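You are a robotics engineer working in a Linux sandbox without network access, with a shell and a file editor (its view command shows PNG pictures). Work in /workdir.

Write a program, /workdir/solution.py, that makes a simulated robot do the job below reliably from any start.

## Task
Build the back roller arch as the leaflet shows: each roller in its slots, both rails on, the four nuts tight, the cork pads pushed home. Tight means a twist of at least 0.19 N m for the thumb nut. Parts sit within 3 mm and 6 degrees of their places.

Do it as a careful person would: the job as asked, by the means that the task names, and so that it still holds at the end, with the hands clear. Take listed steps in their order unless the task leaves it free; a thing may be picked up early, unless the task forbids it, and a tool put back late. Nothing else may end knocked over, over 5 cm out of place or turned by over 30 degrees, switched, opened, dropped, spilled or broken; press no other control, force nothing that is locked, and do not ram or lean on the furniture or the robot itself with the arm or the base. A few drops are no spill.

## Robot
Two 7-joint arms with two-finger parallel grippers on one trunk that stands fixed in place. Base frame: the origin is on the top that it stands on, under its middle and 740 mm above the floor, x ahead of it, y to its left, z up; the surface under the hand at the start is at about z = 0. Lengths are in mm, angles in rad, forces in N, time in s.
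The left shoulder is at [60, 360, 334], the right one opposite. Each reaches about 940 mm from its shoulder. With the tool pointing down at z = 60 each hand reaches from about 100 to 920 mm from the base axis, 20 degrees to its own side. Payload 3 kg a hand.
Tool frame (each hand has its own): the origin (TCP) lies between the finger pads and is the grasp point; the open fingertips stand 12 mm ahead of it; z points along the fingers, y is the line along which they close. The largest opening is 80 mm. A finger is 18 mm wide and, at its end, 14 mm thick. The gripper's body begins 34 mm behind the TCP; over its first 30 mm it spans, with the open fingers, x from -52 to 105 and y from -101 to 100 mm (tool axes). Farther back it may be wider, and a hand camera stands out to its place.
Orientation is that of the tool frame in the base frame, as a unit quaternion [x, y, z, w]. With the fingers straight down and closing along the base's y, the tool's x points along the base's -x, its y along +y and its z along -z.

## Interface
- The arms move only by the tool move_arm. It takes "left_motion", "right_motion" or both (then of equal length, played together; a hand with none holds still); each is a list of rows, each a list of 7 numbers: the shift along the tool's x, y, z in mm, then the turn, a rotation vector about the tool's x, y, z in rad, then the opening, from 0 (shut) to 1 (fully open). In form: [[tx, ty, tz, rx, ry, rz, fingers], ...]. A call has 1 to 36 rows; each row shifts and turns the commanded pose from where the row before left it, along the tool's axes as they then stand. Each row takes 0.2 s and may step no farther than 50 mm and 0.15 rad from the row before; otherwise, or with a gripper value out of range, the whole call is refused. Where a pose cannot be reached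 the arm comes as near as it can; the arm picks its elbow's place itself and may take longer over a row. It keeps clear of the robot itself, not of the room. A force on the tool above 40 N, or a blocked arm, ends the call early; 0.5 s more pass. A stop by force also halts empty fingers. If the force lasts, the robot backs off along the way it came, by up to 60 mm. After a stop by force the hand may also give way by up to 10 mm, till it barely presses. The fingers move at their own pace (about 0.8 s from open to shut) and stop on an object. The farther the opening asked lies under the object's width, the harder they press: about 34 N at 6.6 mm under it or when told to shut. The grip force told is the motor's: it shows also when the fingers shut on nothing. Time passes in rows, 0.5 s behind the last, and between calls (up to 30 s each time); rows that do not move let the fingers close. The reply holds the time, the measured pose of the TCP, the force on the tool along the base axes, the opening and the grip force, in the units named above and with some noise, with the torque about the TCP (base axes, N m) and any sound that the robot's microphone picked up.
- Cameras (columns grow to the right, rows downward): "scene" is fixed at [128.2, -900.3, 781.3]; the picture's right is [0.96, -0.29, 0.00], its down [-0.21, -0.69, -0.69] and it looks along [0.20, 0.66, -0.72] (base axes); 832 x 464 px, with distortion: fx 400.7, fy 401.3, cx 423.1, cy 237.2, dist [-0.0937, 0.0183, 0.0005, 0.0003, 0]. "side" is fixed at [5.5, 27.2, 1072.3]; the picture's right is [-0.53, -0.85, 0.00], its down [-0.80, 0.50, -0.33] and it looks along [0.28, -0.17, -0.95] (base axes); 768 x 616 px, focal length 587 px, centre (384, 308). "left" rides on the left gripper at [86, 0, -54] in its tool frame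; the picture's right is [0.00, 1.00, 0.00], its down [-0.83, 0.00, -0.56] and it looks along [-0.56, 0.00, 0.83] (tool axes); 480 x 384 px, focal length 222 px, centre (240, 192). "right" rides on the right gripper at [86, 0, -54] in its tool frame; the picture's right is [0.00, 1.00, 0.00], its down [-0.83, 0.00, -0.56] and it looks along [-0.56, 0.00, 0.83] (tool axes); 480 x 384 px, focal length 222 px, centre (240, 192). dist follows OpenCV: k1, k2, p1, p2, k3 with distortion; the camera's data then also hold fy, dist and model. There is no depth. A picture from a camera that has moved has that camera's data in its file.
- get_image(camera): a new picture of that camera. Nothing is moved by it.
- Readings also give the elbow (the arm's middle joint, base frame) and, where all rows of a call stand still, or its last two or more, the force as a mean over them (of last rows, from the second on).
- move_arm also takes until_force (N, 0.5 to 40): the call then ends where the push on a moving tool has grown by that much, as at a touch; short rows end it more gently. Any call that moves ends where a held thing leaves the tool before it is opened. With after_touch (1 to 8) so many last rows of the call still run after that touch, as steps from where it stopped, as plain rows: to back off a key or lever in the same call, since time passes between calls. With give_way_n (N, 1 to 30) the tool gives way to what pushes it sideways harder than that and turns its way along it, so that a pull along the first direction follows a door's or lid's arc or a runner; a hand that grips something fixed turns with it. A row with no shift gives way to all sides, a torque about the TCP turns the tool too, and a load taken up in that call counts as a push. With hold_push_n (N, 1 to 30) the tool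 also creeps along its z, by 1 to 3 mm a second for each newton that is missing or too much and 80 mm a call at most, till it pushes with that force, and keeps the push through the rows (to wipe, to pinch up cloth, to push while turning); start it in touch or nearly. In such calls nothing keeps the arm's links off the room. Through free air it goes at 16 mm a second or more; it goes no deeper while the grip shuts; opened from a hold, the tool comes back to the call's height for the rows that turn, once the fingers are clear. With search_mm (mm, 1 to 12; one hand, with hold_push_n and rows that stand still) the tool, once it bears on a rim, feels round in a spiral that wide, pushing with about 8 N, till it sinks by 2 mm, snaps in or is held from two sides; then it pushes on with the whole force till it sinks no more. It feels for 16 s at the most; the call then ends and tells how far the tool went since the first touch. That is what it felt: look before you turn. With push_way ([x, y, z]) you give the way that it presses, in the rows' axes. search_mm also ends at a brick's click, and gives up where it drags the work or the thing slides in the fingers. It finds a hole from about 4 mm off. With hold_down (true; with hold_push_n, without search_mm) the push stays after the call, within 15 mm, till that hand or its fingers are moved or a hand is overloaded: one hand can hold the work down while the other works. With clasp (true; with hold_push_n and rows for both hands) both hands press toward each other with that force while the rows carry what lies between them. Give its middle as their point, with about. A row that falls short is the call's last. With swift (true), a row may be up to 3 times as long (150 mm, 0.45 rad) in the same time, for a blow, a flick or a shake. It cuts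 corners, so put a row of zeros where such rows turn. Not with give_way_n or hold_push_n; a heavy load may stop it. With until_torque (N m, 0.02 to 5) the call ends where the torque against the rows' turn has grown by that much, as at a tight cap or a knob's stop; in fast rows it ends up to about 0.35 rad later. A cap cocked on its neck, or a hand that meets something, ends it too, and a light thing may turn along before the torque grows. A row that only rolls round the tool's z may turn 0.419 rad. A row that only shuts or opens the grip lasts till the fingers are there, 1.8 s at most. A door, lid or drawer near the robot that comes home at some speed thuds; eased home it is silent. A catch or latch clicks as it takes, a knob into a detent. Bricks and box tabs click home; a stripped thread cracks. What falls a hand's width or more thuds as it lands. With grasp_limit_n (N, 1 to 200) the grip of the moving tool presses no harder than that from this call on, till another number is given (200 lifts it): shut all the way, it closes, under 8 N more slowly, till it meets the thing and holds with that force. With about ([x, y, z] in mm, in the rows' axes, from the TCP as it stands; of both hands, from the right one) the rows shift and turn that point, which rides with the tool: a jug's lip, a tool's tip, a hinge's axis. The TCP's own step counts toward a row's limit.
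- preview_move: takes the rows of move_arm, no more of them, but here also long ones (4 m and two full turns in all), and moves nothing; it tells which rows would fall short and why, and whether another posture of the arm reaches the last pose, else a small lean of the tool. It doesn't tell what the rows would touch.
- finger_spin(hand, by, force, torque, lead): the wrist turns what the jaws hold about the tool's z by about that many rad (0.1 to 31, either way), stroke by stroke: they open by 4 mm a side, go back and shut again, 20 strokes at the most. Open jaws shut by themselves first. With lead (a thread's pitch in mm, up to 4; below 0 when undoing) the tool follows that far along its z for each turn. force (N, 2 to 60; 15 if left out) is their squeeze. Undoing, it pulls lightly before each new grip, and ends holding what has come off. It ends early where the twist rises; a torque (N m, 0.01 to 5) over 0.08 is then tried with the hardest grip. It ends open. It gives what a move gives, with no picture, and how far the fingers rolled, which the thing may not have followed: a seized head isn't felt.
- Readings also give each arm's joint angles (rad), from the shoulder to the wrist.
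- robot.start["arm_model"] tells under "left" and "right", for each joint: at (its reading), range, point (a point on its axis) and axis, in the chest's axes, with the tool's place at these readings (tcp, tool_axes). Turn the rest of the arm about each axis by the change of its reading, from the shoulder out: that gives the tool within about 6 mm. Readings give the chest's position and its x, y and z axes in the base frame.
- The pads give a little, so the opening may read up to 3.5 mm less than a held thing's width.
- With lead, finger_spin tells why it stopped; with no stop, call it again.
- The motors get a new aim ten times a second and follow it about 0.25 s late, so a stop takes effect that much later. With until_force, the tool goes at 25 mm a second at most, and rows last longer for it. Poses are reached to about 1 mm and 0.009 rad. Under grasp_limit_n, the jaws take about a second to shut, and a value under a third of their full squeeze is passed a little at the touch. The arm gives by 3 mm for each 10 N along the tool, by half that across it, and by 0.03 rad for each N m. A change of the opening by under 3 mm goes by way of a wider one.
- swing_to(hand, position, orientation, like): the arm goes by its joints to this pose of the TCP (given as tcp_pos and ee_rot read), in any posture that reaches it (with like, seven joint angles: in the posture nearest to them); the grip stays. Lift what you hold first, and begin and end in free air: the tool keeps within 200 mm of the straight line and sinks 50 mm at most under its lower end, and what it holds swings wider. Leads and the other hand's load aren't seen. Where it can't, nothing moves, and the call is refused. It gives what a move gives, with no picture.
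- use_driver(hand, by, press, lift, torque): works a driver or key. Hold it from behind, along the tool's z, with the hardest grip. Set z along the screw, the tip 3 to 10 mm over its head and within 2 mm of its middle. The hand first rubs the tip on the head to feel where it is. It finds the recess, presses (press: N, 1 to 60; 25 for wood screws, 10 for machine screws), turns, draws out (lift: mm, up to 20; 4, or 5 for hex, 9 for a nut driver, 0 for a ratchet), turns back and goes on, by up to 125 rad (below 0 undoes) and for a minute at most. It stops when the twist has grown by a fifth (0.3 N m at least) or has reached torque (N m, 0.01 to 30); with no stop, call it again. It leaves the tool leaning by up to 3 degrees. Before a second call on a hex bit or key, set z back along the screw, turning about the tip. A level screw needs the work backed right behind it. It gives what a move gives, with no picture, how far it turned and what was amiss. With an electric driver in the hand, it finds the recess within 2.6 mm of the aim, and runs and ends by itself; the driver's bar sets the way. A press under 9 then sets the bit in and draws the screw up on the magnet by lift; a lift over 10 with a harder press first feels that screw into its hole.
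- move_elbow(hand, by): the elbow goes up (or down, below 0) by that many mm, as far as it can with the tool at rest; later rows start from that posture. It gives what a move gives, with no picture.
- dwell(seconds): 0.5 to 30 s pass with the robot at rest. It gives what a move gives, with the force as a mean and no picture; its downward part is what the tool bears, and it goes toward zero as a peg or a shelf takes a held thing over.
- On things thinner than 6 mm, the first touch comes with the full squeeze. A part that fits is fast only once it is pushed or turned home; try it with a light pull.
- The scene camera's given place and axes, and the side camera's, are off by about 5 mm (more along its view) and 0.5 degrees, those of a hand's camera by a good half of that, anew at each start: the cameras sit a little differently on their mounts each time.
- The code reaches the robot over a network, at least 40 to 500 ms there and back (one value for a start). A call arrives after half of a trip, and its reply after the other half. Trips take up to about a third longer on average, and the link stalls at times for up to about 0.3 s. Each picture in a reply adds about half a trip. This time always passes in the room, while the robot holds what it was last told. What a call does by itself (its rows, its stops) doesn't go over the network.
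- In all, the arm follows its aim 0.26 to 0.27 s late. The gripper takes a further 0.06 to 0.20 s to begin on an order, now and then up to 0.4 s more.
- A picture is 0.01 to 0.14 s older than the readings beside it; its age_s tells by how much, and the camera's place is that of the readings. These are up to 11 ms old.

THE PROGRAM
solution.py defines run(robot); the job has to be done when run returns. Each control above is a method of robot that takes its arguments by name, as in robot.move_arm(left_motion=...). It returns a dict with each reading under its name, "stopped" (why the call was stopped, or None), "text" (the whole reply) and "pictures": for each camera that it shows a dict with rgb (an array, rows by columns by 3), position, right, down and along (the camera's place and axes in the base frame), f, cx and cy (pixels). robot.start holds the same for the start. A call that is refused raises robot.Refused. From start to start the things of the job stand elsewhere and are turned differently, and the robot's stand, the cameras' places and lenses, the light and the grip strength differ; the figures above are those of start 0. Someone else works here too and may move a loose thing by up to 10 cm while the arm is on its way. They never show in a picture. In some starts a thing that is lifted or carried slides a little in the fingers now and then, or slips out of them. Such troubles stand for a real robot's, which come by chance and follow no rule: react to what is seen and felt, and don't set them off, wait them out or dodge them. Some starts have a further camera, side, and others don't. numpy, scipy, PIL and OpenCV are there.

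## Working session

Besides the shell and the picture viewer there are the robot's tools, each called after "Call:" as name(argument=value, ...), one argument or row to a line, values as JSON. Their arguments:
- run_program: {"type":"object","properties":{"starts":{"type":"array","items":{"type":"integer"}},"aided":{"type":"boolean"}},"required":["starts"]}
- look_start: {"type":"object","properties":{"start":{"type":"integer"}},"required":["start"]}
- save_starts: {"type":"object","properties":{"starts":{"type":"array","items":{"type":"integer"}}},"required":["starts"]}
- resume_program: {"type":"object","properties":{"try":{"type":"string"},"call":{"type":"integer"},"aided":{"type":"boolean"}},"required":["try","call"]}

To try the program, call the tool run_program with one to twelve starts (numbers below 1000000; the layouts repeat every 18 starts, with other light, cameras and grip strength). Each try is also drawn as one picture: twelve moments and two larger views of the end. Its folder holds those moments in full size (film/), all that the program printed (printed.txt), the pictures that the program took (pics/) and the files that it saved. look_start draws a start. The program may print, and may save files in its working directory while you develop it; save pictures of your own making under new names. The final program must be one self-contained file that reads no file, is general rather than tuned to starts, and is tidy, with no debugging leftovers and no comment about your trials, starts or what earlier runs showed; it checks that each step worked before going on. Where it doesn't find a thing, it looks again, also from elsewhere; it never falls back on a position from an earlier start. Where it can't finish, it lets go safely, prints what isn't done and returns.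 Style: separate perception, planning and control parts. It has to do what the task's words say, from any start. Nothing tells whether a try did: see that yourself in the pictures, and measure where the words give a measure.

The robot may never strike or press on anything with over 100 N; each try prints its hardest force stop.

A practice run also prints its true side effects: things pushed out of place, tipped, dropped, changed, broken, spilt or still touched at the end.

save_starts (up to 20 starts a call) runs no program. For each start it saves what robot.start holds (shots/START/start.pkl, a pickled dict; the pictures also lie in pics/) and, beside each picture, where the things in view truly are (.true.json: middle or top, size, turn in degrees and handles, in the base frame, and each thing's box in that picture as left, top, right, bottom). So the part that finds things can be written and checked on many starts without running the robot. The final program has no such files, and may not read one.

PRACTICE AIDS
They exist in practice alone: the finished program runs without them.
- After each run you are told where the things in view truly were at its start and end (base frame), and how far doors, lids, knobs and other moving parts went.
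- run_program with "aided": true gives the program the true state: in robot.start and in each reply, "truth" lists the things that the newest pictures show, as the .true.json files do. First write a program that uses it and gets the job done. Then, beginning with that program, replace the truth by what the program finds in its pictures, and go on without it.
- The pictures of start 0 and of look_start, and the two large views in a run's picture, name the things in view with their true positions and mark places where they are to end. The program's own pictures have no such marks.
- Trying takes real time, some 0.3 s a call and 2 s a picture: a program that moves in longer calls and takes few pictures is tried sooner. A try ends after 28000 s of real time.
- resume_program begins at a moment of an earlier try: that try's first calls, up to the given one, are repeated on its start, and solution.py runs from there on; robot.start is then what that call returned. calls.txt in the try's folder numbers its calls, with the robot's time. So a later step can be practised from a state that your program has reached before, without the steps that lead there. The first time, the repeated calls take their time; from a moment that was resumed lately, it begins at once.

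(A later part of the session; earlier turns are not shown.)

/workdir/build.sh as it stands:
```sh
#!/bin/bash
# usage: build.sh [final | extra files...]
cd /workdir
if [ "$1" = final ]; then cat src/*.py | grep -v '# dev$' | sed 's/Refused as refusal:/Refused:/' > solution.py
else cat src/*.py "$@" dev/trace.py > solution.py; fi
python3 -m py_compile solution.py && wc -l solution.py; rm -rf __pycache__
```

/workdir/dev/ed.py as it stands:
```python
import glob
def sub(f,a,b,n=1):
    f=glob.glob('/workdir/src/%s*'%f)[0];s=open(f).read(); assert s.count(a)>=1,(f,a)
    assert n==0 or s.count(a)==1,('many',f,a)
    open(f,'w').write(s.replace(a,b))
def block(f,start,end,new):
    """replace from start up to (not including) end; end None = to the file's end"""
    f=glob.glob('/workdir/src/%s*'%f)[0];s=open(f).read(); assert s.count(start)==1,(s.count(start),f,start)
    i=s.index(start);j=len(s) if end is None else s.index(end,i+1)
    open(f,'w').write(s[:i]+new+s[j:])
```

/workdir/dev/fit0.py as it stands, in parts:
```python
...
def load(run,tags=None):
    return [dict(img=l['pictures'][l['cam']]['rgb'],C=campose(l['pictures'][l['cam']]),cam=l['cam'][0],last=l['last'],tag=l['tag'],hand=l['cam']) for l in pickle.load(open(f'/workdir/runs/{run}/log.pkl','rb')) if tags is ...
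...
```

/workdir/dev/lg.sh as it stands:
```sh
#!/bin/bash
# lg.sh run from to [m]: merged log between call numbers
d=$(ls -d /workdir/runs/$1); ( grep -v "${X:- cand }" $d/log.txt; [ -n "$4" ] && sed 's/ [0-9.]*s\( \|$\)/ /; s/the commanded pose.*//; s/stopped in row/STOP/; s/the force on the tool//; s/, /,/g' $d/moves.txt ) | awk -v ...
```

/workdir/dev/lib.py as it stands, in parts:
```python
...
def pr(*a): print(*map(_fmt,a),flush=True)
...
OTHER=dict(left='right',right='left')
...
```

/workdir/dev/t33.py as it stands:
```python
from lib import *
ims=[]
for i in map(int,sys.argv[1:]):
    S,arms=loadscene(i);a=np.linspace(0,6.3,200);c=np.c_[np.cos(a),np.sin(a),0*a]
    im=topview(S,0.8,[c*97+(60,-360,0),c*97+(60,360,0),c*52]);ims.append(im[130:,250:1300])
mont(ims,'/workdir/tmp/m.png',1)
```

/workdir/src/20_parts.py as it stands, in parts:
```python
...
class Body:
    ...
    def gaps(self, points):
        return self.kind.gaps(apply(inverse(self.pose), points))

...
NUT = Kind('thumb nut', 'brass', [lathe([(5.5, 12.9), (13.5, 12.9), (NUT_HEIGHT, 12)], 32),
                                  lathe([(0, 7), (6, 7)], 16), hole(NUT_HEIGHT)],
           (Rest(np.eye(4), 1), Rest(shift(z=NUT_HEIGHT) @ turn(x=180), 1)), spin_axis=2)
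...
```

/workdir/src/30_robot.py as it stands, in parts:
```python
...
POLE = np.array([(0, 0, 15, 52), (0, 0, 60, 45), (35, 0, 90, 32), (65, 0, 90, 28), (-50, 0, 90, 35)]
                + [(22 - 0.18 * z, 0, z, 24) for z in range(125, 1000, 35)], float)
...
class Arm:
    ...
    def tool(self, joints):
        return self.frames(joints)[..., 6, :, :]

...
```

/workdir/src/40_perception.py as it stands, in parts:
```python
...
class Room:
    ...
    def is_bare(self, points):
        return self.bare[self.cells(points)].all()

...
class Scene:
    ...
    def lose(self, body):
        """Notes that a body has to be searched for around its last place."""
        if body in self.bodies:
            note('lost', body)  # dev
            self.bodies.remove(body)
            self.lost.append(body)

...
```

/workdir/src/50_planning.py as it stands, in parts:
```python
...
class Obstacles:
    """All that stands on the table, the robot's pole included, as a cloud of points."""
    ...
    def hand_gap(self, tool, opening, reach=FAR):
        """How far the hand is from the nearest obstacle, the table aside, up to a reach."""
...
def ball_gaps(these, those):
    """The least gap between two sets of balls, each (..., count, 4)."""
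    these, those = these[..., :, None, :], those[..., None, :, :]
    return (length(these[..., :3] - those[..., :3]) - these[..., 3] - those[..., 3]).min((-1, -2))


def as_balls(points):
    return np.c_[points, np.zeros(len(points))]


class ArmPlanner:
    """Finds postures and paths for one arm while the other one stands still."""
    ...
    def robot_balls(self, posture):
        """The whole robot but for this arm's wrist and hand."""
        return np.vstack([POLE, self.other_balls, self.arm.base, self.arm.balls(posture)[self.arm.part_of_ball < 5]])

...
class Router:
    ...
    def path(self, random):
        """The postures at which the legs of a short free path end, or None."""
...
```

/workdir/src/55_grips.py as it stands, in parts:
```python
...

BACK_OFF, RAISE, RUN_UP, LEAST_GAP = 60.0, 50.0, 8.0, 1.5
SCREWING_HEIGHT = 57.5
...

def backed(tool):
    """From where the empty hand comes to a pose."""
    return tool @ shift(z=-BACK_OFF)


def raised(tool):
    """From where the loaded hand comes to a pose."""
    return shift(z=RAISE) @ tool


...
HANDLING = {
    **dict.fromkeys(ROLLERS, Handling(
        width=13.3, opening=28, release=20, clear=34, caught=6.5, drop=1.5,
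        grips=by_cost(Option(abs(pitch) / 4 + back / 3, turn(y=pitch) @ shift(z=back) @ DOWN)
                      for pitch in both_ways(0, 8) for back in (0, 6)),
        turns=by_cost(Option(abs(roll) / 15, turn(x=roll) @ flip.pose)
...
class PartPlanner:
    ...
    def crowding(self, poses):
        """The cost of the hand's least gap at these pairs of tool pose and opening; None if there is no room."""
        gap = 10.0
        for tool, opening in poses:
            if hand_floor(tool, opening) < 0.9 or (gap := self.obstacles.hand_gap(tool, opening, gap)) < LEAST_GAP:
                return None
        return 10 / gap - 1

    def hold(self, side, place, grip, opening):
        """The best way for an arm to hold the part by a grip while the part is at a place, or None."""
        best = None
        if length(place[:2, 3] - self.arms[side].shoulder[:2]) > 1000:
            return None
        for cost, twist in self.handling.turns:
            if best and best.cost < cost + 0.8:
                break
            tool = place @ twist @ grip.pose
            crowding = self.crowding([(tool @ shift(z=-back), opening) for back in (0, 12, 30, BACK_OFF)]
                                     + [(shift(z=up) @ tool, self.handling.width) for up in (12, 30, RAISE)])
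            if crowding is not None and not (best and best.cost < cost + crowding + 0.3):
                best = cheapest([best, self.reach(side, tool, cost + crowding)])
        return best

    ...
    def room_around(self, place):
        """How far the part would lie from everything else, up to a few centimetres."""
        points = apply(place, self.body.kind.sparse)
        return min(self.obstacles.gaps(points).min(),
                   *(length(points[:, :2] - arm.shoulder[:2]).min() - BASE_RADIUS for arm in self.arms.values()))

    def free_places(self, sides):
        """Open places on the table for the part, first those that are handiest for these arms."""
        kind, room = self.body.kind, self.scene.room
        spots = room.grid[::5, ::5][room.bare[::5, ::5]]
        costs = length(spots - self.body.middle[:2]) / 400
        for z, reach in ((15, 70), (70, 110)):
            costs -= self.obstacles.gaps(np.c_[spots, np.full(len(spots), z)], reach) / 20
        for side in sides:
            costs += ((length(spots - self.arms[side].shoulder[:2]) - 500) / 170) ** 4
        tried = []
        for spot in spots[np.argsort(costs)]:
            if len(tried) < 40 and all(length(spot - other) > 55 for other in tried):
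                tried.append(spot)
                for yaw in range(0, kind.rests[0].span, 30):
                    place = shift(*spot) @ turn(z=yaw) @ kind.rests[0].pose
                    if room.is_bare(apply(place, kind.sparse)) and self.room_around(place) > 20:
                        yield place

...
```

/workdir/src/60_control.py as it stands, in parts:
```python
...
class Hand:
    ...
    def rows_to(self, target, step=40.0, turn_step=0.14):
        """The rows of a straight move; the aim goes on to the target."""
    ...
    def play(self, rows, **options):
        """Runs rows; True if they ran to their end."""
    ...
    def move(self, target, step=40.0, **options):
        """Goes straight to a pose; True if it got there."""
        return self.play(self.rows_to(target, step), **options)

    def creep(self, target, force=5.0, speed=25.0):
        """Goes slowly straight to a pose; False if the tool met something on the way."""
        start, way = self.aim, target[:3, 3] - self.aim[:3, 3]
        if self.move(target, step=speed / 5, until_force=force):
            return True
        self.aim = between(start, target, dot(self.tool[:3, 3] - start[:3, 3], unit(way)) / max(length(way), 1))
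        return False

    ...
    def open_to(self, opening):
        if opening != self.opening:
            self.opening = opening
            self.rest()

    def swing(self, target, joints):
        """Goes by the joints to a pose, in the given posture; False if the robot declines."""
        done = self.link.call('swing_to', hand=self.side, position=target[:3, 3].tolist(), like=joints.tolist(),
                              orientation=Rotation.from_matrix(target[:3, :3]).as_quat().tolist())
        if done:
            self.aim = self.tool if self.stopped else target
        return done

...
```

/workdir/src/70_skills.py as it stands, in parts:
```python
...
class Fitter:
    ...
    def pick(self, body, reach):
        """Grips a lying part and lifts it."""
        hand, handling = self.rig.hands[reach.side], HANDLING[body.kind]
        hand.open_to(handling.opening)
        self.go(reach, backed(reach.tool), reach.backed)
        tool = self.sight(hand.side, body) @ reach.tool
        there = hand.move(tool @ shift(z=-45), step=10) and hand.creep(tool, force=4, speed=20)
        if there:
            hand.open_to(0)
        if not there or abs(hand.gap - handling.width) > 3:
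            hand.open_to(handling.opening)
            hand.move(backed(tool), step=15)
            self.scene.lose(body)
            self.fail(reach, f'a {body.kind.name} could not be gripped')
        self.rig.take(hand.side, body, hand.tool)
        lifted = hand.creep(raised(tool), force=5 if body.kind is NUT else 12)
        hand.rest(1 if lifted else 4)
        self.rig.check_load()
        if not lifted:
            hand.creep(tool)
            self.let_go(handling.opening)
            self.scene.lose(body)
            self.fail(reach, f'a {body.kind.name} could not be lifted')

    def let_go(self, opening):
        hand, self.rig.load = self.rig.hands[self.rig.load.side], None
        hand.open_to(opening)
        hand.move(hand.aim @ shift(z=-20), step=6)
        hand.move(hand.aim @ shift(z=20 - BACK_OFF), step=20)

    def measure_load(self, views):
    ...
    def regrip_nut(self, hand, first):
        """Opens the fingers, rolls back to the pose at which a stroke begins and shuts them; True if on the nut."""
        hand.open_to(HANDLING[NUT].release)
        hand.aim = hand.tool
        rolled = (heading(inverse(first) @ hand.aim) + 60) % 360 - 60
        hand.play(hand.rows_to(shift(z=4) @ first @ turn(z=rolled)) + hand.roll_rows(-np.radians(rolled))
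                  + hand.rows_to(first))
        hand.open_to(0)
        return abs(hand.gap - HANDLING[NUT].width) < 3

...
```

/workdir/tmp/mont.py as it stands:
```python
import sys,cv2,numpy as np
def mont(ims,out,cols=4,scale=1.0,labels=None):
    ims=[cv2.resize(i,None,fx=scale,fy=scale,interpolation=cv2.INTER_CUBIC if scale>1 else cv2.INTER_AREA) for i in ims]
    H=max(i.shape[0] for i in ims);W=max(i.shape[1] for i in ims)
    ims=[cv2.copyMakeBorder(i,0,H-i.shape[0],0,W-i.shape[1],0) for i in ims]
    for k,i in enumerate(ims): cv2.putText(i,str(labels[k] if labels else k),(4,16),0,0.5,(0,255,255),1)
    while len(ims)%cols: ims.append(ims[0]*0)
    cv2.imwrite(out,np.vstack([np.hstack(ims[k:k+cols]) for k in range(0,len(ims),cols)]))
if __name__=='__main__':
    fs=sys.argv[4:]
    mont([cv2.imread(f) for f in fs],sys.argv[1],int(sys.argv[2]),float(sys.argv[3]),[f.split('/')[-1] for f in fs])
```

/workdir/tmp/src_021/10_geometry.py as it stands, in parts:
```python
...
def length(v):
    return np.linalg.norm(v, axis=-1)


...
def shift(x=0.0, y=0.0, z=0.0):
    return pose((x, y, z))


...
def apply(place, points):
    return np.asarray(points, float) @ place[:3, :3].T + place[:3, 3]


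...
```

```bash
cd /workdir/dev && python3 - <<'E'
from ed import *
sub('55',"BACK_OFF, RAISE, RUN_UP, LEAST_GAP = 60.0, 50.0, 8.0, 1.5","RAISE, RUN_UP, LEAST_GAP = 50.0, 8.0, 1.5")
block('55',"def backed(tool):","def raised",'''def backed(tool, rise=40):
    """From where the empty hand comes to a pose: straight down at first, and the last bit along its fingers."""
    return shift(z=rise) @ tool @ shift(z=-20)


''')
sub('55',"""self.crowding([(tool @ shift(z=-back), opening) for back in (0, 12, 30, BACK_OFF)]
""","""self.crowding([(tool, opening), (tool @ shift(z=-10), opening)]
                                     + [(backed(tool, up), opening) for up in (0, 12, 40)]
""")
sub('70',"""        there = hand.move(tool @ shift(z=-45), step=10) and hand.creep(tool, force=4, speed=20)
""","""        there = (hand.move(backed(tool, 25), step=10) and hand.creep(backed(tool, 0), force=4)
                 and hand.creep(tool, force=4, speed=20))
""")
sub('70',"""            hand.open_to(handling.opening)
            hand.move(backed(tool), step=15)
            self.scene.lose(body)""","""            hand.withdraw(handling.opening)
            self.scene.lose(body)""")
sub('70',"""        hand.open_to(opening)
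        hand.move(hand.aim @ shift(z=-20), step=6)
        hand.move(hand.aim @ shift(z=20 - BACK_OFF), step=20)
""","""        hand.withdraw(opening)
""")
sub('70',"""        hand.open_to(HANDLING[NUT].release)
        hand.move(backed(hand.aim), step=15)
        return tight""","""        hand.withdraw(HANDLING[NUT].release)
        return tight""")
sub('60',"""    def swing(self, target, joints):""",'''    def withdraw(self, opening):
        """Opens the fingers and takes them away from what was between them."""
        self.open_to(opening)
        start = self.aim
        self.play(self.rows_to(backed(start, 0), step=6) + self.rows_to(backed(start), step=15))

    def swing(self, target, joints):''')
E
cat t24.py; (python3 t23.py 0 > /tmp/a.txt 2>&1 & python3 t23.py 6; wait; cat /tmp/a.txt)
```

```text
from lib import *
for f in sorted(glob.glob('/workdir/tmp/nr_*.pkl')):
    arms,side,Q,q,op,L,C=pickle.load(open(f,'rb'))
    P=ArmPlanner(arms[side],Q[side],Obstacles(C),arms[OTHER[side]],Q[OTHER[side]]);R=Router(P,q,op,L,14.)
    t0=time.time();ok=[R.path(np.random.default_rng(k)) for k in range(3)];dt=time.time()-t0
    W=R.waypoints(np.random.default_rng(0))
    pr(f[16:-4],[len(p or ()) for p in ok],dt,R.arm.tool(R.start),R.arm.tool(q),len(W),sum(R.leg_is_free(R.start,w) for w in W),sum(R.leg_is_free(w,R.goal) for w in W));print('    ',R.start,q)
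6 |rid r1 l1 r5 |bal l5 r7 |smo l4 r6 |rai asl14 [NOROUTE lput 14 1 [14. 32.]] r6 [NOROUTE rput 1 14 [32. 32.]] asr22 shr160 l6 |thu r1 r2 r2 asr30(52s) r16 |cor l3 r6 117s routes 17s 50 98
0 |rid r0 r2 r6 |bal l4 r6 |smo r4 r27 [rput m25 n3] |rai l6 shr120 l8 |thu r1 r2 r2 asr7 [rput m25 n4] l2 |cor l4 r6 41s routes 12s 42 91
```

```bash
cd /workdir/dev && ls -t ../tmp/nr_6* | head -3; cat > t36.py <<'E'
from lib import *
f=sorted(glob.glob('/workdir/tmp/nr_6_*lput.pkl'),key=os.path.getmtime)[-1]
arms,side,Q,q,op,L,C=pickle.load(open(f,'rb'))
P=ArmPlanner(arms[side],Q[side],Obstacles(C),arms[OTHER[side]],Q[OTHER[side]]);tool=P.arm.tool(q);c=apply(tool,L)
pr(tool,P.obstacles.hand_gap(tool,op),P.obstacles.gaps(c).min(),c[:,2].min(),ball_gaps(as_balls(c),P.robot_balls(q)))
B=P.robot_balls(q);d=length(c[:,None]-B[None,:,:3])-B[:,3];i,j=np.unravel_index(d.argmin(),d.shape);pr(c[i],B[j],j,len(POLE))
E
sed -i 's/^from lib import \*/from lib import *\nimport os/' t36.py; python3 t36.py; python3 t33.py 6
```

```text
../tmp/nr_6_15_rput.pkl
../tmp/nr_6_13_lput.pkl
<480.0 82.0 100.3|-60.0 -0.0 -0.0> 30.00 1.49 27.65 176.48
[460.42  97.88  92.71] [388.5  106.39 307.29  50.  ] 115 30
```

View /workdir/tmp/m.png

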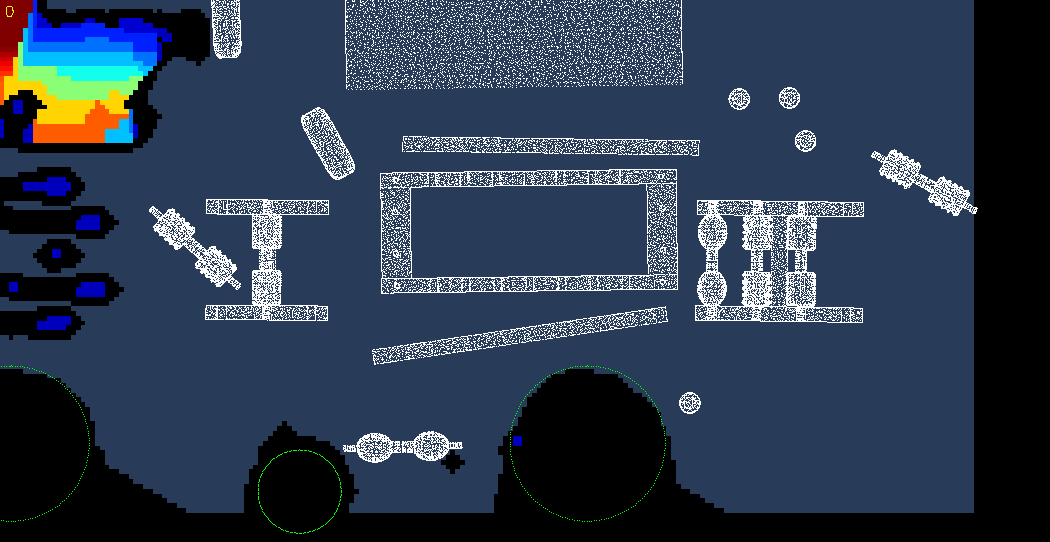

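```bash
cd /workdir/dev && python3 - <<'E'
from ed import *
sub('55',"""                    if room.is_bare(apply(place, kind.sparse)) and self.room_around(place) > 20:
""","""                    if (room.is_bare(apply(place, kind.sparse))
                            and all(self.room_around(shift(z=up) @ place) > 20 for up in (0, 35, 70, 105))):
""")
E
python3 t23.py 6; cd ..; ./build.sh
```

```text
6 |rid r1 l1 r5 |bal l5 r7 |smo l4 r6 |rai shr100(20s) r7 asl16 [lput m40 n5] l6 |thu r1 r2 r2 asr30(49s) [rpick m25 n2] r16 |cor r3 r5 118s routes 16s 44 90
2301 solution.py
```

Call:
run_program(
  starts=[72,73,74,76,77,79,80,83],
  aided=true,
)

```text
start 72: the program ran to its end; ended at 817 s after 475 calls; force stops 0; side effects: none; picture: runs/022_start72/film.png
truly, at the start (base frame, mm): arch frame middle [348.0, -170.0, 37.0], turned -88.0 degrees; smooth roller middle [275.0, 159.0, 24.0], turned -90.0 degrees; ridged roller middle [275.0, 215.0, 24.0], turned -90.0 degrees; ball roller middle [275.0, -463.0, 24.0], turned -94.0 degrees; ridged roller middle [272.0, -518.0, 24.0], turned -94.0 degrees; ball roller middle [275.0, 103.0, 24.0], turned -90.0 degrees; ridged roller middle [265.0, -630.0, 24.0], turned -94.0 degrees; smooth roller middle [228.0, -224.0, 18.0], turned 175.0 degrees; curved rail middle [134.0, -98.0, 26.0], turned -91.0 degrees; cork pad middle [347.0, 288.0, 14.0], turned 86.0 degrees; curved rail middle [465.0, -180.0, 26.0], turned -90.0 degrees; cork pad middle [449.0, 217.0, 14.0], turned 26.0 degrees; thumb nut middle [421.0, -448.0, 8.0], turned 95.0 degrees; thumb nut middle [433.0, -521.0, 8.0], turned 73.0 degrees; thumb nut middle [598.0, -417.0, 8.0], turned -152.0 degrees; thumb nut middle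 [487.0, -432.0, 8.0], turned -139.0 degrees
truly, at the end (base frame, mm): arch frame middle [348.0, -170.0, 37.0], turned -88.0 degrees; smooth roller middle [345.0, -49.0, 37.0], turned -88.0 degrees; ridged roller middle [345.0, -90.0, 54.0], turned 92.0 degrees; ball roller middle [350.0, -210.0, 65.0], turned 92.0 degrees; ridged roller middle [350.0, -250.0, 54.0], turned -88.0 degrees; ball roller middle [348.0, -131.0, 64.0], turned -88.0 degrees; ridged roller middle [348.0, -170.0, 68.0], turned -88.0 degrees; smooth roller middle [251.0, -243.0, 18.0], turned 176.0 degrees; curved rail middle [134.0, -98.0, 26.0], turned -91.0 degrees; cork pad middle [347.0, 288.0, 14.0], turned 86.0 degrees; curved rail middle [465.0, -180.0, 26.0], turned -90.0 degrees; cork pad middle [449.0, 217.0, 14.0], turned 26.0 degrees; thumb nut middle [421.0, -448.0, 8.0], turned 95.0 degrees; thumb nut middle [433.0, -521.0, 8.0], turned 73.0 degrees; thumb nut middle [598.0, -417.0, 8.0], turned -152.0 degrees; thumb nut middle [487.0, -432.0, 8.0], turned -139.0 degrees
Setback: no way was found to fetch a smooth roller.
Setback: no way was found to fetch a smooth roller.
Setback: no way was found to fetch a smooth roller.
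Setback: no way was found to fetch a smooth roller.
Setback: no way was found to fetch a smooth roller.
Setback: no way was found to fetch a smooth roller.
Setback: no way was found to fetch a smooth roller.
Setback: no way was found to fetch a smooth roller.
Setback: no way was found to fetch a smooth roller.
Setback: no way was found to fetch a smooth roller.
Not done: 1 x smooth roller, 2 x rail, 4 x thumb nut, 2 x cork pad.

start 73: the program ran to its end; ended at 1540 s after 716 calls; force stops 0; side effects: none; picture: runs/022_start73/film.png
truly, at the start (base frame, mm): arch frame middle [350.0, -178.0, 37.0], turned -93.0 degrees; smooth roller middle [279.0, 110.0, 24.0], turned -83.0 degrees; ridged roller middle [273.0, 166.0, 24.0], turned -83.0 degrees; ball roller middle [295.0, -421.0, 24.0], turned -90.0 degrees; ridged roller middle [295.0, -477.0, 24.0], turned -90.0 degrees; ball roller middle [590.0, 174.0, 17.0], turned -16.0 degrees; ridged roller middle [295.0, -589.0, 24.0], turned -90.0 degrees; smooth roller middle [290.0, -681.0, 18.0], turned 116.0 degrees; curved rail middle [119.0, -40.0, 26.0], turned 76.0 degrees; cork pad middle [472.0, 126.0, 14.0], turned -116.0 degrees; curved rail middle [478.0, -166.0, 26.0], turned -93.0 degrees; cork pad middle [466.0, 242.0, 14.0], turned -87.0 degrees; thumb nut middle [439.0, -544.0, 8.0], turned -71.0 degrees; thumb nut middle [158.0, -288.0, 8.0], turned -61.0 degrees; thumb nut middle [411.0, -437.0, 8.0], turned -47.0 degrees; thumb nut middle [592.0, -462.0, 8.0], turned 164.0 degrees
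truly, at the end (base frame, mm): arch frame middle [349.0, -180.0, 37.0], turned -93.0 degrees; smooth roller middle [342.0, -299.0, 37.0], turned -93.0 degrees; ridged roller middle [354.0, -100.0, 54.0], turned -93.0 degrees; ball roller middle [348.0, -220.0, 65.0], turned -93.0 degrees; ridged roller middle [346.0, -259.0, 54.0], turned -93.0 degrees; ball roller middle [352.0, -139.0, 64.0], turned 87.0 degrees; ridged roller middle [349.0, -179.0, 68.0], turned 87.0 degrees; smooth roller middle [355.0, -60.0, 37.0], turned -93.0 degrees; curved rail middle [415.0, -184.0, 56.0], turned 87.0 degrees; cork pad middle [472.0, 126.0, 14.0], turned -116.0 degrees; curved rail middle [283.0, -177.0, 56.0], turned -93.0 degrees; cork pad middle [466.0, 242.0, 14.0], turned -87.0 degrees; thumb nut middle [424.0, -18.0, 44.0], turned 4.0 degrees; thumb nut middle [158.0, -288.0, 8.0], turned -61.0 degrees; thumb nut middle [406.0, -349.0, 44.0], turned 36.0 degrees; thumb nut middle [292.0, -10.0, 44.0], turned 132.0 degrees
Setback: something has been moved.
Setback: an arm found no way.
Setback: an arm found no way.
Setback: an arm found no way.
Setback: an arm found no way.
Setback: a thumb nut could not be gripped.
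Setback: an arm found no way.
Setback: an arm found no way.
Setback: an arm found no way.
Setback: a thumb nut could not be gripped.
Setback: an arm found no way.
Not done: 1 x thumb nut, 2 x cork pad.

start 74: the program ran to its end; ended at 1545 s after 781 calls; force stops 0; side effects: none; picture: runs/022_start74/film.png
truly, at the start (base frame, mm): arch frame middle [326.0, 21.0, 37.0], turned -92.0 degrees; smooth roller middle [319.0, 313.0, 24.0], turned -91.0 degrees; ridged roller middle [339.0, 454.0, 18.0], turned 125.0 degrees; ball roller middle [273.0, -205.0, 24.0], turned -88.0 degrees; ridged roller middle [276.0, -261.0, 24.0], turned -88.0 degrees; ball roller middle [319.0, 256.0, 24.0], turned -91.0 degrees; ridged roller middle [408.0, -419.0, 18.0], turned 38.0 degrees; smooth roller middle [132.0, 80.0, 18.0], turned -161.0 degrees; curved rail middle [218.0, 20.0, 26.0], turned -90.0 degrees; cork pad middle [512.0, 323.0, 14.0], turned -67.0 degrees; curved rail middle [462.0, 30.0, 26.0], turned -96.0 degrees; cork pad middle [482.0, 420.0, 14.0], turned -64.0 degrees; thumb nut middle [394.0, -269.0, 8.0], turned 128.0 degrees; thumb nut middle [531.0, -332.0, 8.0], turned 150.0 degrees; thumb nut middle [463.0, -209.0, 8.0], turned 51.0 degrees; thumb nut middle [551.0, -252.0, 8.0], turned -22.0 degrees
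truly, at the end (base frame, mm): arch frame middle [325.0, 21.0, 37.0], turned -92.0 degrees; smooth roller middle [329.0, 140.0, 37.0], turned -92.0 degrees; ridged roller middle [328.0, 100.0, 54.0], turned -92.0 degrees; ball roller middle [324.0, -19.0, 64.0], turned -92.0 degrees; ridged roller middle [325.0, 21.0, 68.0], turned -92.0 degrees; ball roller middle [326.0, 60.0, 64.0], turned -92.0 degrees; ridged roller middle [322.0, -59.0, 54.0], turned -92.0 degrees; smooth roller middle [321.0, -99.0, 37.0], turned -92.0 degrees; curved rail middle [391.0, 18.0, 56.0], turned 88.0 degrees; cork pad middle [331.0, 187.0, 40.0], turned 88.0 degrees; curved rail middle [259.0, 22.0, 56.0], turned -92.0 degrees; cork pad middle [319.0, -146.0, 40.0], turned -92.0 degrees; thumb nut middle [253.0, -143.0, 44.0], turned -159.0 degrees; thumb nut middle [397.0, 184.0, 44.0], turned -149.0 degrees; thumb nut middle [265.0, 189.0, 44.0], turned 123.0 degrees; thumb nut middle [385.0, -147.0, 44.0], turned -50.0 degrees
Setback: something has been moved.
The arch is built.

start 76: the program ran to its end; ended at 1217 s after 674 calls; force stops 11, the hardest at 84 N; side effects: none; picture: runs/022_start76/film.png
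truly, at the start (base frame, mm): arch frame middle [351.0, -95.0, 37.0], turned -94.0 degrees; smooth roller middle [328.0, 261.0, 24.0], turned -85.0 degrees; ridged roller middle [323.0, 316.0, 24.0], turned -85.0 degrees; ball roller middle [295.0, -321.0, 24.0], turned -90.0 degrees; ridged roller middle [295.0, -377.0, 24.0], turned -90.0 degrees; ball roller middle [332.0, 204.0, 24.0], turned -85.0 degrees; ridged roller middle [225.0, -579.0, 18.0], turned 148.0 degrees; smooth roller middle [565.0, -486.0, 18.0], turned -2.0 degrees; curved rail middle [214.0, -67.0, 26.0], turned -86.0 degrees; cork pad middle [455.0, 329.0, 14.0], turned 174.0 degrees; curved rail middle [480.0, -66.0, 26.0], turned -91.0 degrees; cork pad middle [545.0, 297.0, 14.0], turned -36.0 degrees; thumb nut middle [444.0, -406.0, 8.0], turned -94.0 degrees; thumb nut middle [615.0, -352.0, 8.0], turned -27.0 degrees; thumb nut middle [147.0, -267.0, 8.0], turned 87.0 degrees; thumb nut middle [421.0, -343.0, 8.0], turned 108.0 degrees
truly, at the end (base frame, mm): arch frame middle [354.0, -96.0, 37.0], turned -95.0 degrees; smooth roller middle [341.0, -214.0, 37.0], turned 85.0 degrees; ridged roller middle [355.0, -96.0, 68.0], turned -95.0 degrees; ball roller middle [358.0, -56.0, 64.0], turned 85.0 degrees; ridged roller middle [362.0, -16.0, 54.0], turned -95.0 degrees; ball roller middle [351.0, -135.0, 64.0], turned 85.0 degrees; ridged roller middle [346.0, -175.0, 54.0], turned -95.0 degrees; smooth roller middle [365.0, 24.0, 37.0], turned -95.0 degrees; curved rail middle [420.0, -101.0, 56.0], turned 85.0 degrees; cork pad middle [455.0, 329.0, 14.0], turned 174.0 degrees; curved rail middle [288.0, -90.0, 56.0], turned -95.0 degrees; cork pad middle [545.0, 297.0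, 14.0], turned -36.0 degrees; thumb nut middle [404.0, -267.0, 44.0], turned -36.0 degrees; thumb nut middle [667.0, -413.0, 8.0], turned -23.0 degrees; thumb nut middle [147.0, -267.0, 8.0], turned 87.0 degrees; thumb nut middle [502.0, -177.0, 13.0], turned 171.0 degrees
Setback: a rail would not go onto its seat.
Setback: something has been moved.
Setback: an arm was stopped on its way.
Setback: an arm was stopped on its way.
Setback: a thumb nut could not be gripped.
Setback: an arm was stopped on its way.
Setback: a thumb nut slipped out of the fingers.
Setback: an arm was stopped on its way.
Setback: an arm was stopped on its way.
Setback: an arm was stopped on its way.
Setback: an arm was stopped on its way.
Not done: 3 x thumb nut, 2 x cork pad.

start 77: the program ran to its end; ended at 1917 s after 1006 calls; force stops 0; side effects: none; picture: runs/022_start77/film.png
truly, at the start (base frame, mm): arch frame middle [355.0, -179.0, 37.0], turned -91.0 degrees; smooth roller middle [315.0, 262.0, 18.0], turned 74.0 degrees; ridged roller middle [140.0, 43.0, 18.0], turned -11.0 degrees; ball roller middle [306.0, -413.0, 24.0], turned -95.0 degrees; ridged roller middle [301.0, -469.0, 24.0], turned -95.0 degrees; ball roller middle [547.0, 251.0, 17.0], turned -90.0 degrees; ridged roller middle [396.0, -684.0, 18.0], turned 53.0 degrees; smooth roller middle [296.0, -524.0, 24.0], turned -95.0 degrees; curved rail middle [221.0, -158.0, 26.0], turned -90.0 degrees; cork pad middle [451.0, 81.0, 14.0], turned -106.0 degrees; curved rail middle [489.0, -176.0, 26.0], turned -91.0 degrees; cork pad middle [477.0, 175.0, 14.0], turned -97.0 degrees; thumb nut middle [474.0, -566.0, 8.0], turned -17.0 degrees; thumb nut middle [508.0, -436.0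, 8.0], turned 90.0 degrees; thumb nut middle [424.0, -426.0, 8.0], turned 60.0 degrees; thumb nut middle [442.0, -510.0, 8.0], turned -64.0 degrees
truly, at the end (base frame, mm): arch frame middle [356.0, -181.0, 37.0], turned -91.0 degrees; smooth roller middle [358.0, -61.0, 37.0], turned -91.0 degrees; ridged roller middle [355.0, -260.0, 54.0], turned -91.0 degrees; ball roller middle [358.0, -141.0, 64.0], turned -91.0 degrees; ridged roller middle [358.0, -101.0, 54.0], turned -91.0 degrees; ball roller middle [355.0, -220.0, 65.0], turned 89.0 degrees; ridged roller middle [356.0, -181.0, 68.0], turned -91.0 degrees; smooth roller middle [355.0, -300.0, 37.0], turned -91.0 degrees; curved rail middle [290.0, -180.0, 56.0], turned -91.0 degrees; cork pad middle [353.0, -347.0, 40.0], turned 89.0 degrees; curved rail middle [422.0, -182.0, 56.0], turned -91.0 degrees; cork pad middle [359.0, -14.0, 40.0], turned 89.0 degrees; thumb nut middle [294.0, -13.0, 44.0], turned 50.0 degrees; thumb nut middle [425.0, -16.0, 44.0], turned 150.0 degrees; thumb nut middle [287.0, -345.0, 44.0], turned 155.0 degrees; thumb nut middle [419.0, -348.0, 44.0], turned 10.0 degrees
The arch is built.

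start 79: the program ran to its end; ended at 1313 s after 769 calls; force stops 1, the hardest at 40 N; side effects: none; picture: runs/022_start79/film.png
truly, at the start (base frame, mm): arch frame middle [350.0, -174.0, 37.0], turned -89.0 degrees; smooth roller middle [290.0, 108.0, 24.0], turned -87.0 degrees; ridged roller middle [287.0, 164.0, 24.0], turned -87.0 degrees; ball roller middle [260.0, -411.0, 24.0], turned -83.0 degrees; ridged roller middle [267.0, -466.0, 24.0], turned -83.0 degrees; ball roller middle [294.0, 52.0, 24.0], turned -87.0 degrees; ridged roller middle [305.0, -688.0, 18.0], turned -180.0 degrees; smooth roller middle [501.0, -637.0, 18.0], turned 121.0 degrees; curved rail middle [213.0, -173.0, 26.0], turned -90.0 degrees; cork pad middle [329.0, 249.0, 14.0], turned -133.0 degrees; curved rail middle [465.0, -180.0, 26.0], turned -90.0 degrees; cork pad middle [574.0, 196.0, 14.0], turned -178.0 degrees; thumb nut middle [163.0, -239.0, 8.0], turned 150.0 degrees; thumb nut middle [617.0, -443.0, 8.0], turned -113.0 degrees; thumb nut middle [405.0, -409.0, 8.0], turned -39.0 degrees; thumb nut middle [563.0, -502.0, 8.0], turned -48.0 degrees
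truly, at the end (base frame, mm): arch frame middle [351.0, -174.0, 37.0], turned -89.0 degrees; smooth roller middle [354.0, -293.0, 37.0], turned 91.0 degrees; ridged roller middle [350.0, -94.0, 54.0], turned 91.0 degrees; ball roller middle [352.0, -214.0, 64.0], turned -89.0 degrees; ridged roller middle [353.0, -253.0, 54.0], turned -89.0 degrees; ball roller middle [351.0, -134.0, 64.0], turned -89.0 degrees; ridged roller middle [351.0, -174.0, 68.0], turned -89.0 degrees; smooth roller middle [349.0, -54.0, 37.0], turned 91.0 degrees; curved rail middle [417.0, -173.0, 56.0], turned 91.0 degrees; cork pad middle [353.0, -341.0, 40.0], turned -89.0 degrees; curved rail middle [285.0, -175.0, 56.0], turned -89.0 degrees; cork pad middle [348.0, -7.0, 40.0], turned -89.0 degrees; thumb nut middle [287.0, -341.0, 44.0], turned 178.0 degrees; thumb nut middle [282.0, -9.0, 44.0], turned -112.0 degrees; thumb nut middle [419.0, -339.0, 44.0], turned 108.0 degrees; thumb nut middle [414.0, -7.0, 44.0], turned 13.0 degrees
Setback: the frame or the part in the fingers has shifted.
Setback: a rail could not be pushed.
Setback: a thumb nut could not be gripped.
Setback: an arm was stopped on its way.
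Setback: an arm found no way.
The arch is built.

start 80: the program ran to its end; ended at 1508 s after 811 calls; force stops 1, the hardest at 40 N; side effects: none; picture: runs/022_start80/film.png
truly, at the start (base frame, mm): arch frame middle [349.0, -179.0, 37.0], turned -88.0 degrees; smooth roller middle [285.0, 107.0, 24.0], turned -91.0 degrees; ridged roller middle [286.0, 163.0, 24.0], turned -91.0 degrees; ball roller middle [300.0, -416.0, 24.0], turned -93.0 degrees; ridged roller middle [297.0, -471.0, 24.0], turned -93.0 degrees; ball roller middle [119.0, -154.0, 17.0], turned 9.0 degrees; ridged roller middle [343.0, -674.0, 18.0], turned 120.0 degrees; smooth roller middle [294.0, -527.0, 24.0], turned -93.0 degrees; curved rail middle [231.0, -191.0, 26.0], turned -88.0 degrees; cork pad middle [295.0, 270.0, 14.0], turned 66.0 degrees; curved rail middle [465.0, -180.0, 26.0], turned -90.0 degrees; cork pad middle [475.0, 120.0, 14.0], turned 162.0 degrees; thumb nut middle [638.0, -461.0, 8.0], turned -154.0 degrees; thumb nut middle [558.0, -479.0, 8.0], turned 31.0 degrees; thumb nut middle [495.0, -478.0, 8.0], turned 8.0 degrees; thumb nut middle [430.0, -411.0, 8.0], turned -88.0 degrees
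truly, at the end (base frame, mm): arch frame middle [347.0, -179.0, 37.0], turned -89.0 degrees; smooth roller middle [344.0, -59.0, 37.0], turned 91.0 degrees; ridged roller middle [345.0, -99.0, 54.0], turned 91.0 degrees; ball roller middle [349.0, -220.0, 64.0], turned -89.0 degrees; ridged roller middle [350.0, -259.0, 54.0], turned -89.0 degrees; ball roller middle [347.0, -140.0, 64.0], turned -89.0 degrees; ridged roller middle [348.0, -179.0, 68.0], turned 91.0 degrees; smooth roller middle [351.0, -299.0, 37.0], turned -89.0 degrees; curved rail middle [413.0, -177.0, 56.0], turned 91.0 degrees; cork pad middle [351.0, -346.0, 40.0], turned 92.0 degrees; curved rail middle [281.0, -181.0, 56.0], turned -89.0 degrees; cork pad middle [344.0, -13.0, 40.0], turned -89.0 degrees; thumb nut middle [285.0, -347.0, 44.0], turned -135.0 degrees; thumb nut middle [278.0, -15.0, 44.0], turned 30.0 degrees; thumb nut middle [410.0, -12.0, 44.0], turned 69.0 degrees; thumb nut middle [417.0, -344.0, 44.0], turned -151.0 degrees
Setback: a rail could not be pushed.
Setback: a rail could not be pushed.
Setback: a rail could not be pushed.
The arch is built.

start 83: the program ran to its end; ended at 1596 s after 853 calls; force stops 0; side effects: none; picture: runs/022_start83/film.png
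truly, at the start (base frame, mm): arch frame middle [356.0, -357.0, 37.0], turned -90.0 degrees; smooth roller middle [326.0, -71.0, 24.0], turned -90.0 degrees; ridged roller middle [326.0, -15.0, 24.0], turned -90.0 degrees; ball roller middle [224.0, -614.0, 24.0], turned -88.0 degrees; ridged roller middle [225.0, -669.0, 24.0], turned -88.0 degrees; ball roller middle [326.0, -128.0, 24.0], turned -90.0 degrees; ridged roller middle [301.0, -885.0, 18.0], turned -77.0 degrees; smooth roller middle [461.0, -736.0, 18.0], turned 2.0 degrees; curved rail middle [189.0, -342.0, 26.0], turned -85.0 degrees; cork pad middle [356.0, 67.0, 14.0], turned -138.0 degrees; curved rail middle [458.0, -430.0, 26.0], turned -90.0 degrees; cork pad middle [517.0, -81.0, 14.0], turned -116.0 degrees; thumb nut middle [388.0, -615.0, 8.0], turned -157.0 degrees; thumb nut middle [405.0, -667.0, 8.0], turned -37.0 degrees; thumb nut middle [163.0, -563.0, 8.0], turned 179.0 degrees; thumb nut middle [617.0, -639.0, 8.0], turned 97.0 degrees
truly, at the end (base frame, mm): arch frame middle [357.0, -360.0, 37.0], turned -90.0 degrees; smooth roller middle [358.0, -240.0, 37.0], turned 90.0 degrees; ridged roller middle [357.0, -360.0, 68.0], turned -90.0 degrees; ball roller middle [357.0, -400.0, 64.0], turned -90.0 degrees; ridged roller middle [358.0, -440.0, 54.0], turned -90.0 degrees; ball roller middle [358.0, -321.0, 64.0], turned -90.0 degrees; ridged roller middle [357.0, -280.0, 54.0], turned 90.0 degrees; smooth roller middle [358.0, -479.0, 37.0], turned -90.0 degrees; curved rail middle [291.0, -360.0, 56.0], turned -90.0 degrees; cork pad middle [357.0, -193.0, 40.0], turned 90.0 degrees; curved rail middle [424.0, -360.0, 56.0], turned 90.0 degrees; cork pad middle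 [357.0, -527.0, 40.0], turned -90.0 degrees; thumb nut middle [424.0, -194.0, 44.0], turned 166.0 degrees; thumb nut middle [423.0, -526.0, 44.0], turned 24.0 degrees; thumb nut middle [291.0, -526.0, 44.0], turned 99.0 degrees; thumb nut middle [292.0, -194.0, 44.0], turned 91.0 degrees
Setback: a rail could not be pushed.
The arch is built.
```

```bash
cd /workdir && for s in 72 73 76 79 80 83; do echo == $s; grep -n "SETBACK" runs/022_start$s/log.txt | cut -d: -f2- | cut -c1-70 | head -6; done; grep -n "PLAN\|Shove" runs/022_start72/log.txt | cut -c1-200 | sed -n 5,12p
```

```text
== 72
355 #217 SETBACK no way was found to fetch a smooth roller
401 #244 SETBACK no way was found to fetch a smooth roller
447 #272 SETBACK no way was found to fetch a smooth roller
496 #300 SETBACK no way was found to fetch a smooth roller
542 #328 SETBACK no way was found to fetch a smooth roller
595 #356 SETBACK no way was found to fetch a smooth roller
== 73
840 #481 SETBACK something has been moved
1049 #568 SETBACK an arm found no way
1083 #574 SETBACK an arm found no way
1117 #580 SETBACK an arm found no way
1150 #586 SETBACK an arm found no way
1234 #622 SETBACK a thumb nut could not be gripped
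== 76
570 #314 SETBACK a rail would not go onto its seat
829 #442 SETBACK something has been moved
848 #452 SETBACK an arm was stopped on its way
899 #484 SETBACK an arm was stopped on its way
952 #519 SETBACK a thumb nut could not be gripped
954 #520 SETBACK an arm was stopped on its way
== 79
298 #190 SETBACK the frame or the part in the fingers has shifted
456 #286 SETBACK a rail could not be pushed
576 #361 SETBACK a thumb nut could not be gripped
727 #441 SETBACK an arm was stopped on its way
1067 #625 SETBACK an arm found no way
== 80
529 #305 SETBACK a rail could not be pushed
564 #322 SETBACK a rail could not be pushed
604 #340 SETBACK a rail could not be pushed
== 83
410 #241 SETBACK a rail could not be pushed
113:240 #149 PLAN Transfer ball roller<275.1 -462.2 24.0|-3.6 0.0 0.0> right <275.1 -462.2 24.0|176.4 -0.0 -24.0> -> [40.  0.] <349.5 -209.8 66.1|1.6 0.0 8.0> 5.77
123:283 #174 PLAN Transfer smooth roller<275.4 160.2 24.0|-0.2 -0.0 0.0> right <275.4 160.2 24.0|179.8 0.0 -0.0> -> [-120.    0.] <344.7 -49.9 38.7|-178.4 -0.0 16.0> 4.40
133:317 #197 PLAN shove smooth roller<229.0 -223.7 18.0|84.0 0.0 -0.0> left <233.2 -124.7 23.2|174.0 30.0 0.0> [ -2.1  -19.89  -0.  ] 15.02
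```

```bash
cd /workdir && W=190 dev/lg.sh 022_start72 197 217 m
```

```text
#197 fit frame<348.0 -169.9 -0.0|-88.4> [0.14 0.04] sup 0.72 s 0.11 ERR [-0. 0.1 1.4]
#197 fit smooth<345.1 -49.5 36.9|1.8 -0.6 -0.4> [0.74 0.73] sup 0.85 s 0.48 ERR [ 0.1 -0.5 -0.1] yaw -0.2 tilt 30
#197 seat error [0.74 0.61]
#197 PLAN shove smooth<229.0 -223.7 18.0|84.0> left <233.2 -124.7 23.2|174.0 30.0 0.0> [ -2.1 -19.89 -0. ] 15.02
#198 move_ l 1 <317.7 787.5 263.3|59.2 5.5 -8.8> F [-0.7,-0.3,0.4] M [0.0,0.0,0.04] gap 0.1 
#199 swing r 0 <438.3 -231.3 240.6|120.6 11.4 11.0> F [-0.7,-0.2,0.6] M [0.0,0.01,-0.02] gap 20.5 
#200 swing r 0 <317.5 -787.6 264.0|-59.3 5.7 8.8> F [0.3,0.1,-0.2] M [-0.01,-0.01,-0.01] gap 20.5 
#201 swing l 0 <339.8 514.2 259.9|3.1 0.8 9.5> F [0.8,0.7,0.6] M [-0.02,0.0,-0.02] gap 0.1 
#202 swing l 0 <286.4 -121.6 349.9|-150.1 12.5 35.7> F [-0.7,-0.1,-0.4] M [0.0,0.02,-0.04] gap 0.1 
#203 swing l 0 <233.5 -124.5 73.4|174.0 29.9 0.0> F [0.2,0.1,1.0] M [0.02,0.01,0.03] gap 0.1 
#204 move_ l 1 <233.0 -124.6 73.1|174.1 29.9 0.2> F [-0.7,-0.1,0.2] M [0.0,0.0,-0.02] gap 0.1 
#205 fit smooth<228.6 -224.6 18.0|85.1> [0.96 1.16] sup 0.63 s 0.16 ERR [ 0.6 -0.6 -0. ]
#206 move_ l 1 <230.8 -125.2 72.9|175.1 29.9 0.2> F [-0.4,0.0,-0.3] M [-0.02,0.05,-0.01] gap 0.1 
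#207 move_ l 11 <230.2 -125.5 23.2|175.1 29.9 0.2> F [0.3,0.7,0.0] M [0.0,0.01,-0.01] gap 0.1 
#208 move_ l 6 <227.8 -153.4 23.2|175.0 30.1 0.1> F [-0.4,0.1,-0.5] M [0.02,0.01,-0.01] gap 0.1 
#209 move_ l 1 <228.3 -151.3 23.2|175.1 29.9 0.2> F [0.4,0.6,0.4] M [-0.02,0.01,-0.04] gap 0.1 
#210 move_ l 4 <228.4 -149.7 72.0|175.0 29.9 0.1> F [0.5,0.5,0.2] M [0.04,0.01,0.02] gap 0.1 
#210 lost smooth<226.9 -244.6 18.0|85.1>
#211 swing l 0 <226.9 -150.2 122.7|174.9 29.9 0.2> F [0.8,0.0,0.2] M [-0.01,0.04,-0.01] gap 0.1 
#212 swing l 0 <234.6 -232.6 184.0|-120.1 1.9 0.1> F [0.0,0.1,-0.2] M [0.03,0.0,0.0] gap 0.1 
#213 move_ l 1 <234.2 -231.7 184.3|-120.0 1.9 0.1> F [0.7,0.3,-0.4] M [0.02,-0.02,-0.01] gap 0.1 
#215 swing l 0 <283.2 -244.2 176.1|0.1 24.2 -0.1> F [-0.2,-0.1,0.4] M [-0.01,0.03,-0.01] gap 0.1 
#216 move_ l 1 <283.0 -244.2 176.0|-0.0 24.2 -0.1> F [-0.1,-1.1,-0.4] M [-0.02,0.0,-0.02] gap 0.1 
#217 found smooth<251.2 -242.5 18.0|85.8> 0.65 0.15 ERR [ 0.2 0.5 -0. ] yaw -0.2 tilt 79
#217 SETBACK no way was found to fetch a smooth
```

```bash
cd /workdir && W=170 dev/lg.sh 022_start76 436 456 m
```

```text
#436 move_ r 1 <403.7 -238.0 207.6|-89.8 -5.8 -0.1> F [-0.2,0.1,0.1] M [0.01,0.01,-0.02] gap 34.2 
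#437 fit frame<353.8 -95.6 -0.0|84.5> [0.33 0.04] sup 0.61 s 0.14 ERR [-0.2 0.4 1.4] yaw -0.5 tilt 0
#437 fit nut<403.7 -267.0 37.1|84.5 -0.5 -0.5> [0.24 0.69] sup 0.62 s 0.44 ERR [-0.3 -0.1 0.6]
#437 seat error [0.24 0.69]
#437 PLAN nut<615.3 -352.8 -0.0|-1.9> right <615.3 -352.8 13.5|103.1> -> [166. -66.] <435.5 63.3 59.4|84.5> 1.47
#438 move_ r 1 <403.7 -238.0 207.6|-89.8 -5.8 -0.1> F [-0.4,-0.4,-0.1] M [0.0,-0.03,0.0] gap 40.8 
#439 swing r 0 <520.8 -427.6 204.7|18.8 -2.6 -12.8> F [0.7,0.2,0.3] M [-0.01,-0.01,0.0] gap 40.8 
#440 swing r 0 <615.6 -352.7 73.7|103.1 -0.1 0.1> F [0.1,-0.1,-0.3] M [0.0,0.07,-0.01] gap 40.8 
#441 move_ r 1 <615.6 -352.8 73.9|102.9 -0.1 0.1> F [-0.3,-0.5,-0.1] M [0.04,0.0,0.02] gap 40.8 
#442 lost nut<615.3 -352.8 -0.0|-1.9>
#442 SETBACK something has been moved
#443 swing r 0 <575.6 -419.2 142.1|102.8 -0.2 -0.0> F [-0.1,-0.3,-0.9] M [-0.02,-0.01,0.0] gap 40.8 
#444 swing r 0 <580.4 -413.5 170.6|59.9 -16.1 0.0> F [0.5,0.8,0.8] M [-0.01,0.01,-0.01] gap 40.8 
#445 move_ r 1 <580.5 -413.5 170.7|60.2 -15.9 -0.1> F [0.2,0.4,-0.1] M [0.02,0.0,0.0] gap 40.8 
#447 swing r 0 <567.3 -381.4 221.5|147.7 16.4 -9.5> F [-0.2,0.1,0.2] M [-0.02,0.01,-0.03] gap 40.8 
#448 swing r 0 <559.5 -352.6 175.9|179.9 23.8 0.1> F [0.2,0.5,0.6] M [-0.01,0.01,0.01] gap 40.8 
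#449 move_ r 1 <559.4 -352.7 175.7|-180.0 23.8 0.1> F [-1.0,-0.5,0.6] M [-0.01,0.02,0.02] gap 40.8 
#450 found nut<667.3 -412.9 0.0|0.2> 0.60 0.16 ERR [ 0.3 0.1 -0.5]
#450 PLAN nut<667.3 -412.9 0.0|0.2> right <667.3 -412.9 13.5|0.2> -> [166. -66.] <435.5 63.3 59.4|84.5> 1.44
#451 swing r 0 <264.9 -626.5 123.9|4.8 2.9 18.8> F [0.5,0.1,0.0] M [-0.02,-0.02,-0.02] gap 40.8 
#452 swing r 0 <664.2 -417.8 73.4|-0.1 0.8 -0.0> F [0.6,-0.2,1.1] M [-0.01,-0.04,0.05] gap 40.8 stopped (right hand): passed its limit at 40 N (the readings are from afte
#452 SETBACK an arm was stopped on its way
#453 swing r 0 <648.6 -422.9 112.2|-0.1 0.8 -0.1> F [-0.2,-0.6,-0.3] M [-0.04,0.0,0.01] gap 40.8 
#454 swing r 0 <317.8 -787.4 263.5|-59.1 5.7 8.7> F [-0.2,-0.1,0.9] M [0.0,-0.01,-0.03] gap 40.8 
#455 swing l 0 <437.8 535.4 261.8|29.8 14.0 0.0> F [0.2,-0.1,-0.3] M [0.02,-0.01,0.01] gap 24.5 
#456 move_ l 1 <437.7 535.7 261.9|29.9 14.0 -0.1> F [0.4,-0.9,-0.9] M [-0.03,-0.02,0.04] gap 24.5 
```

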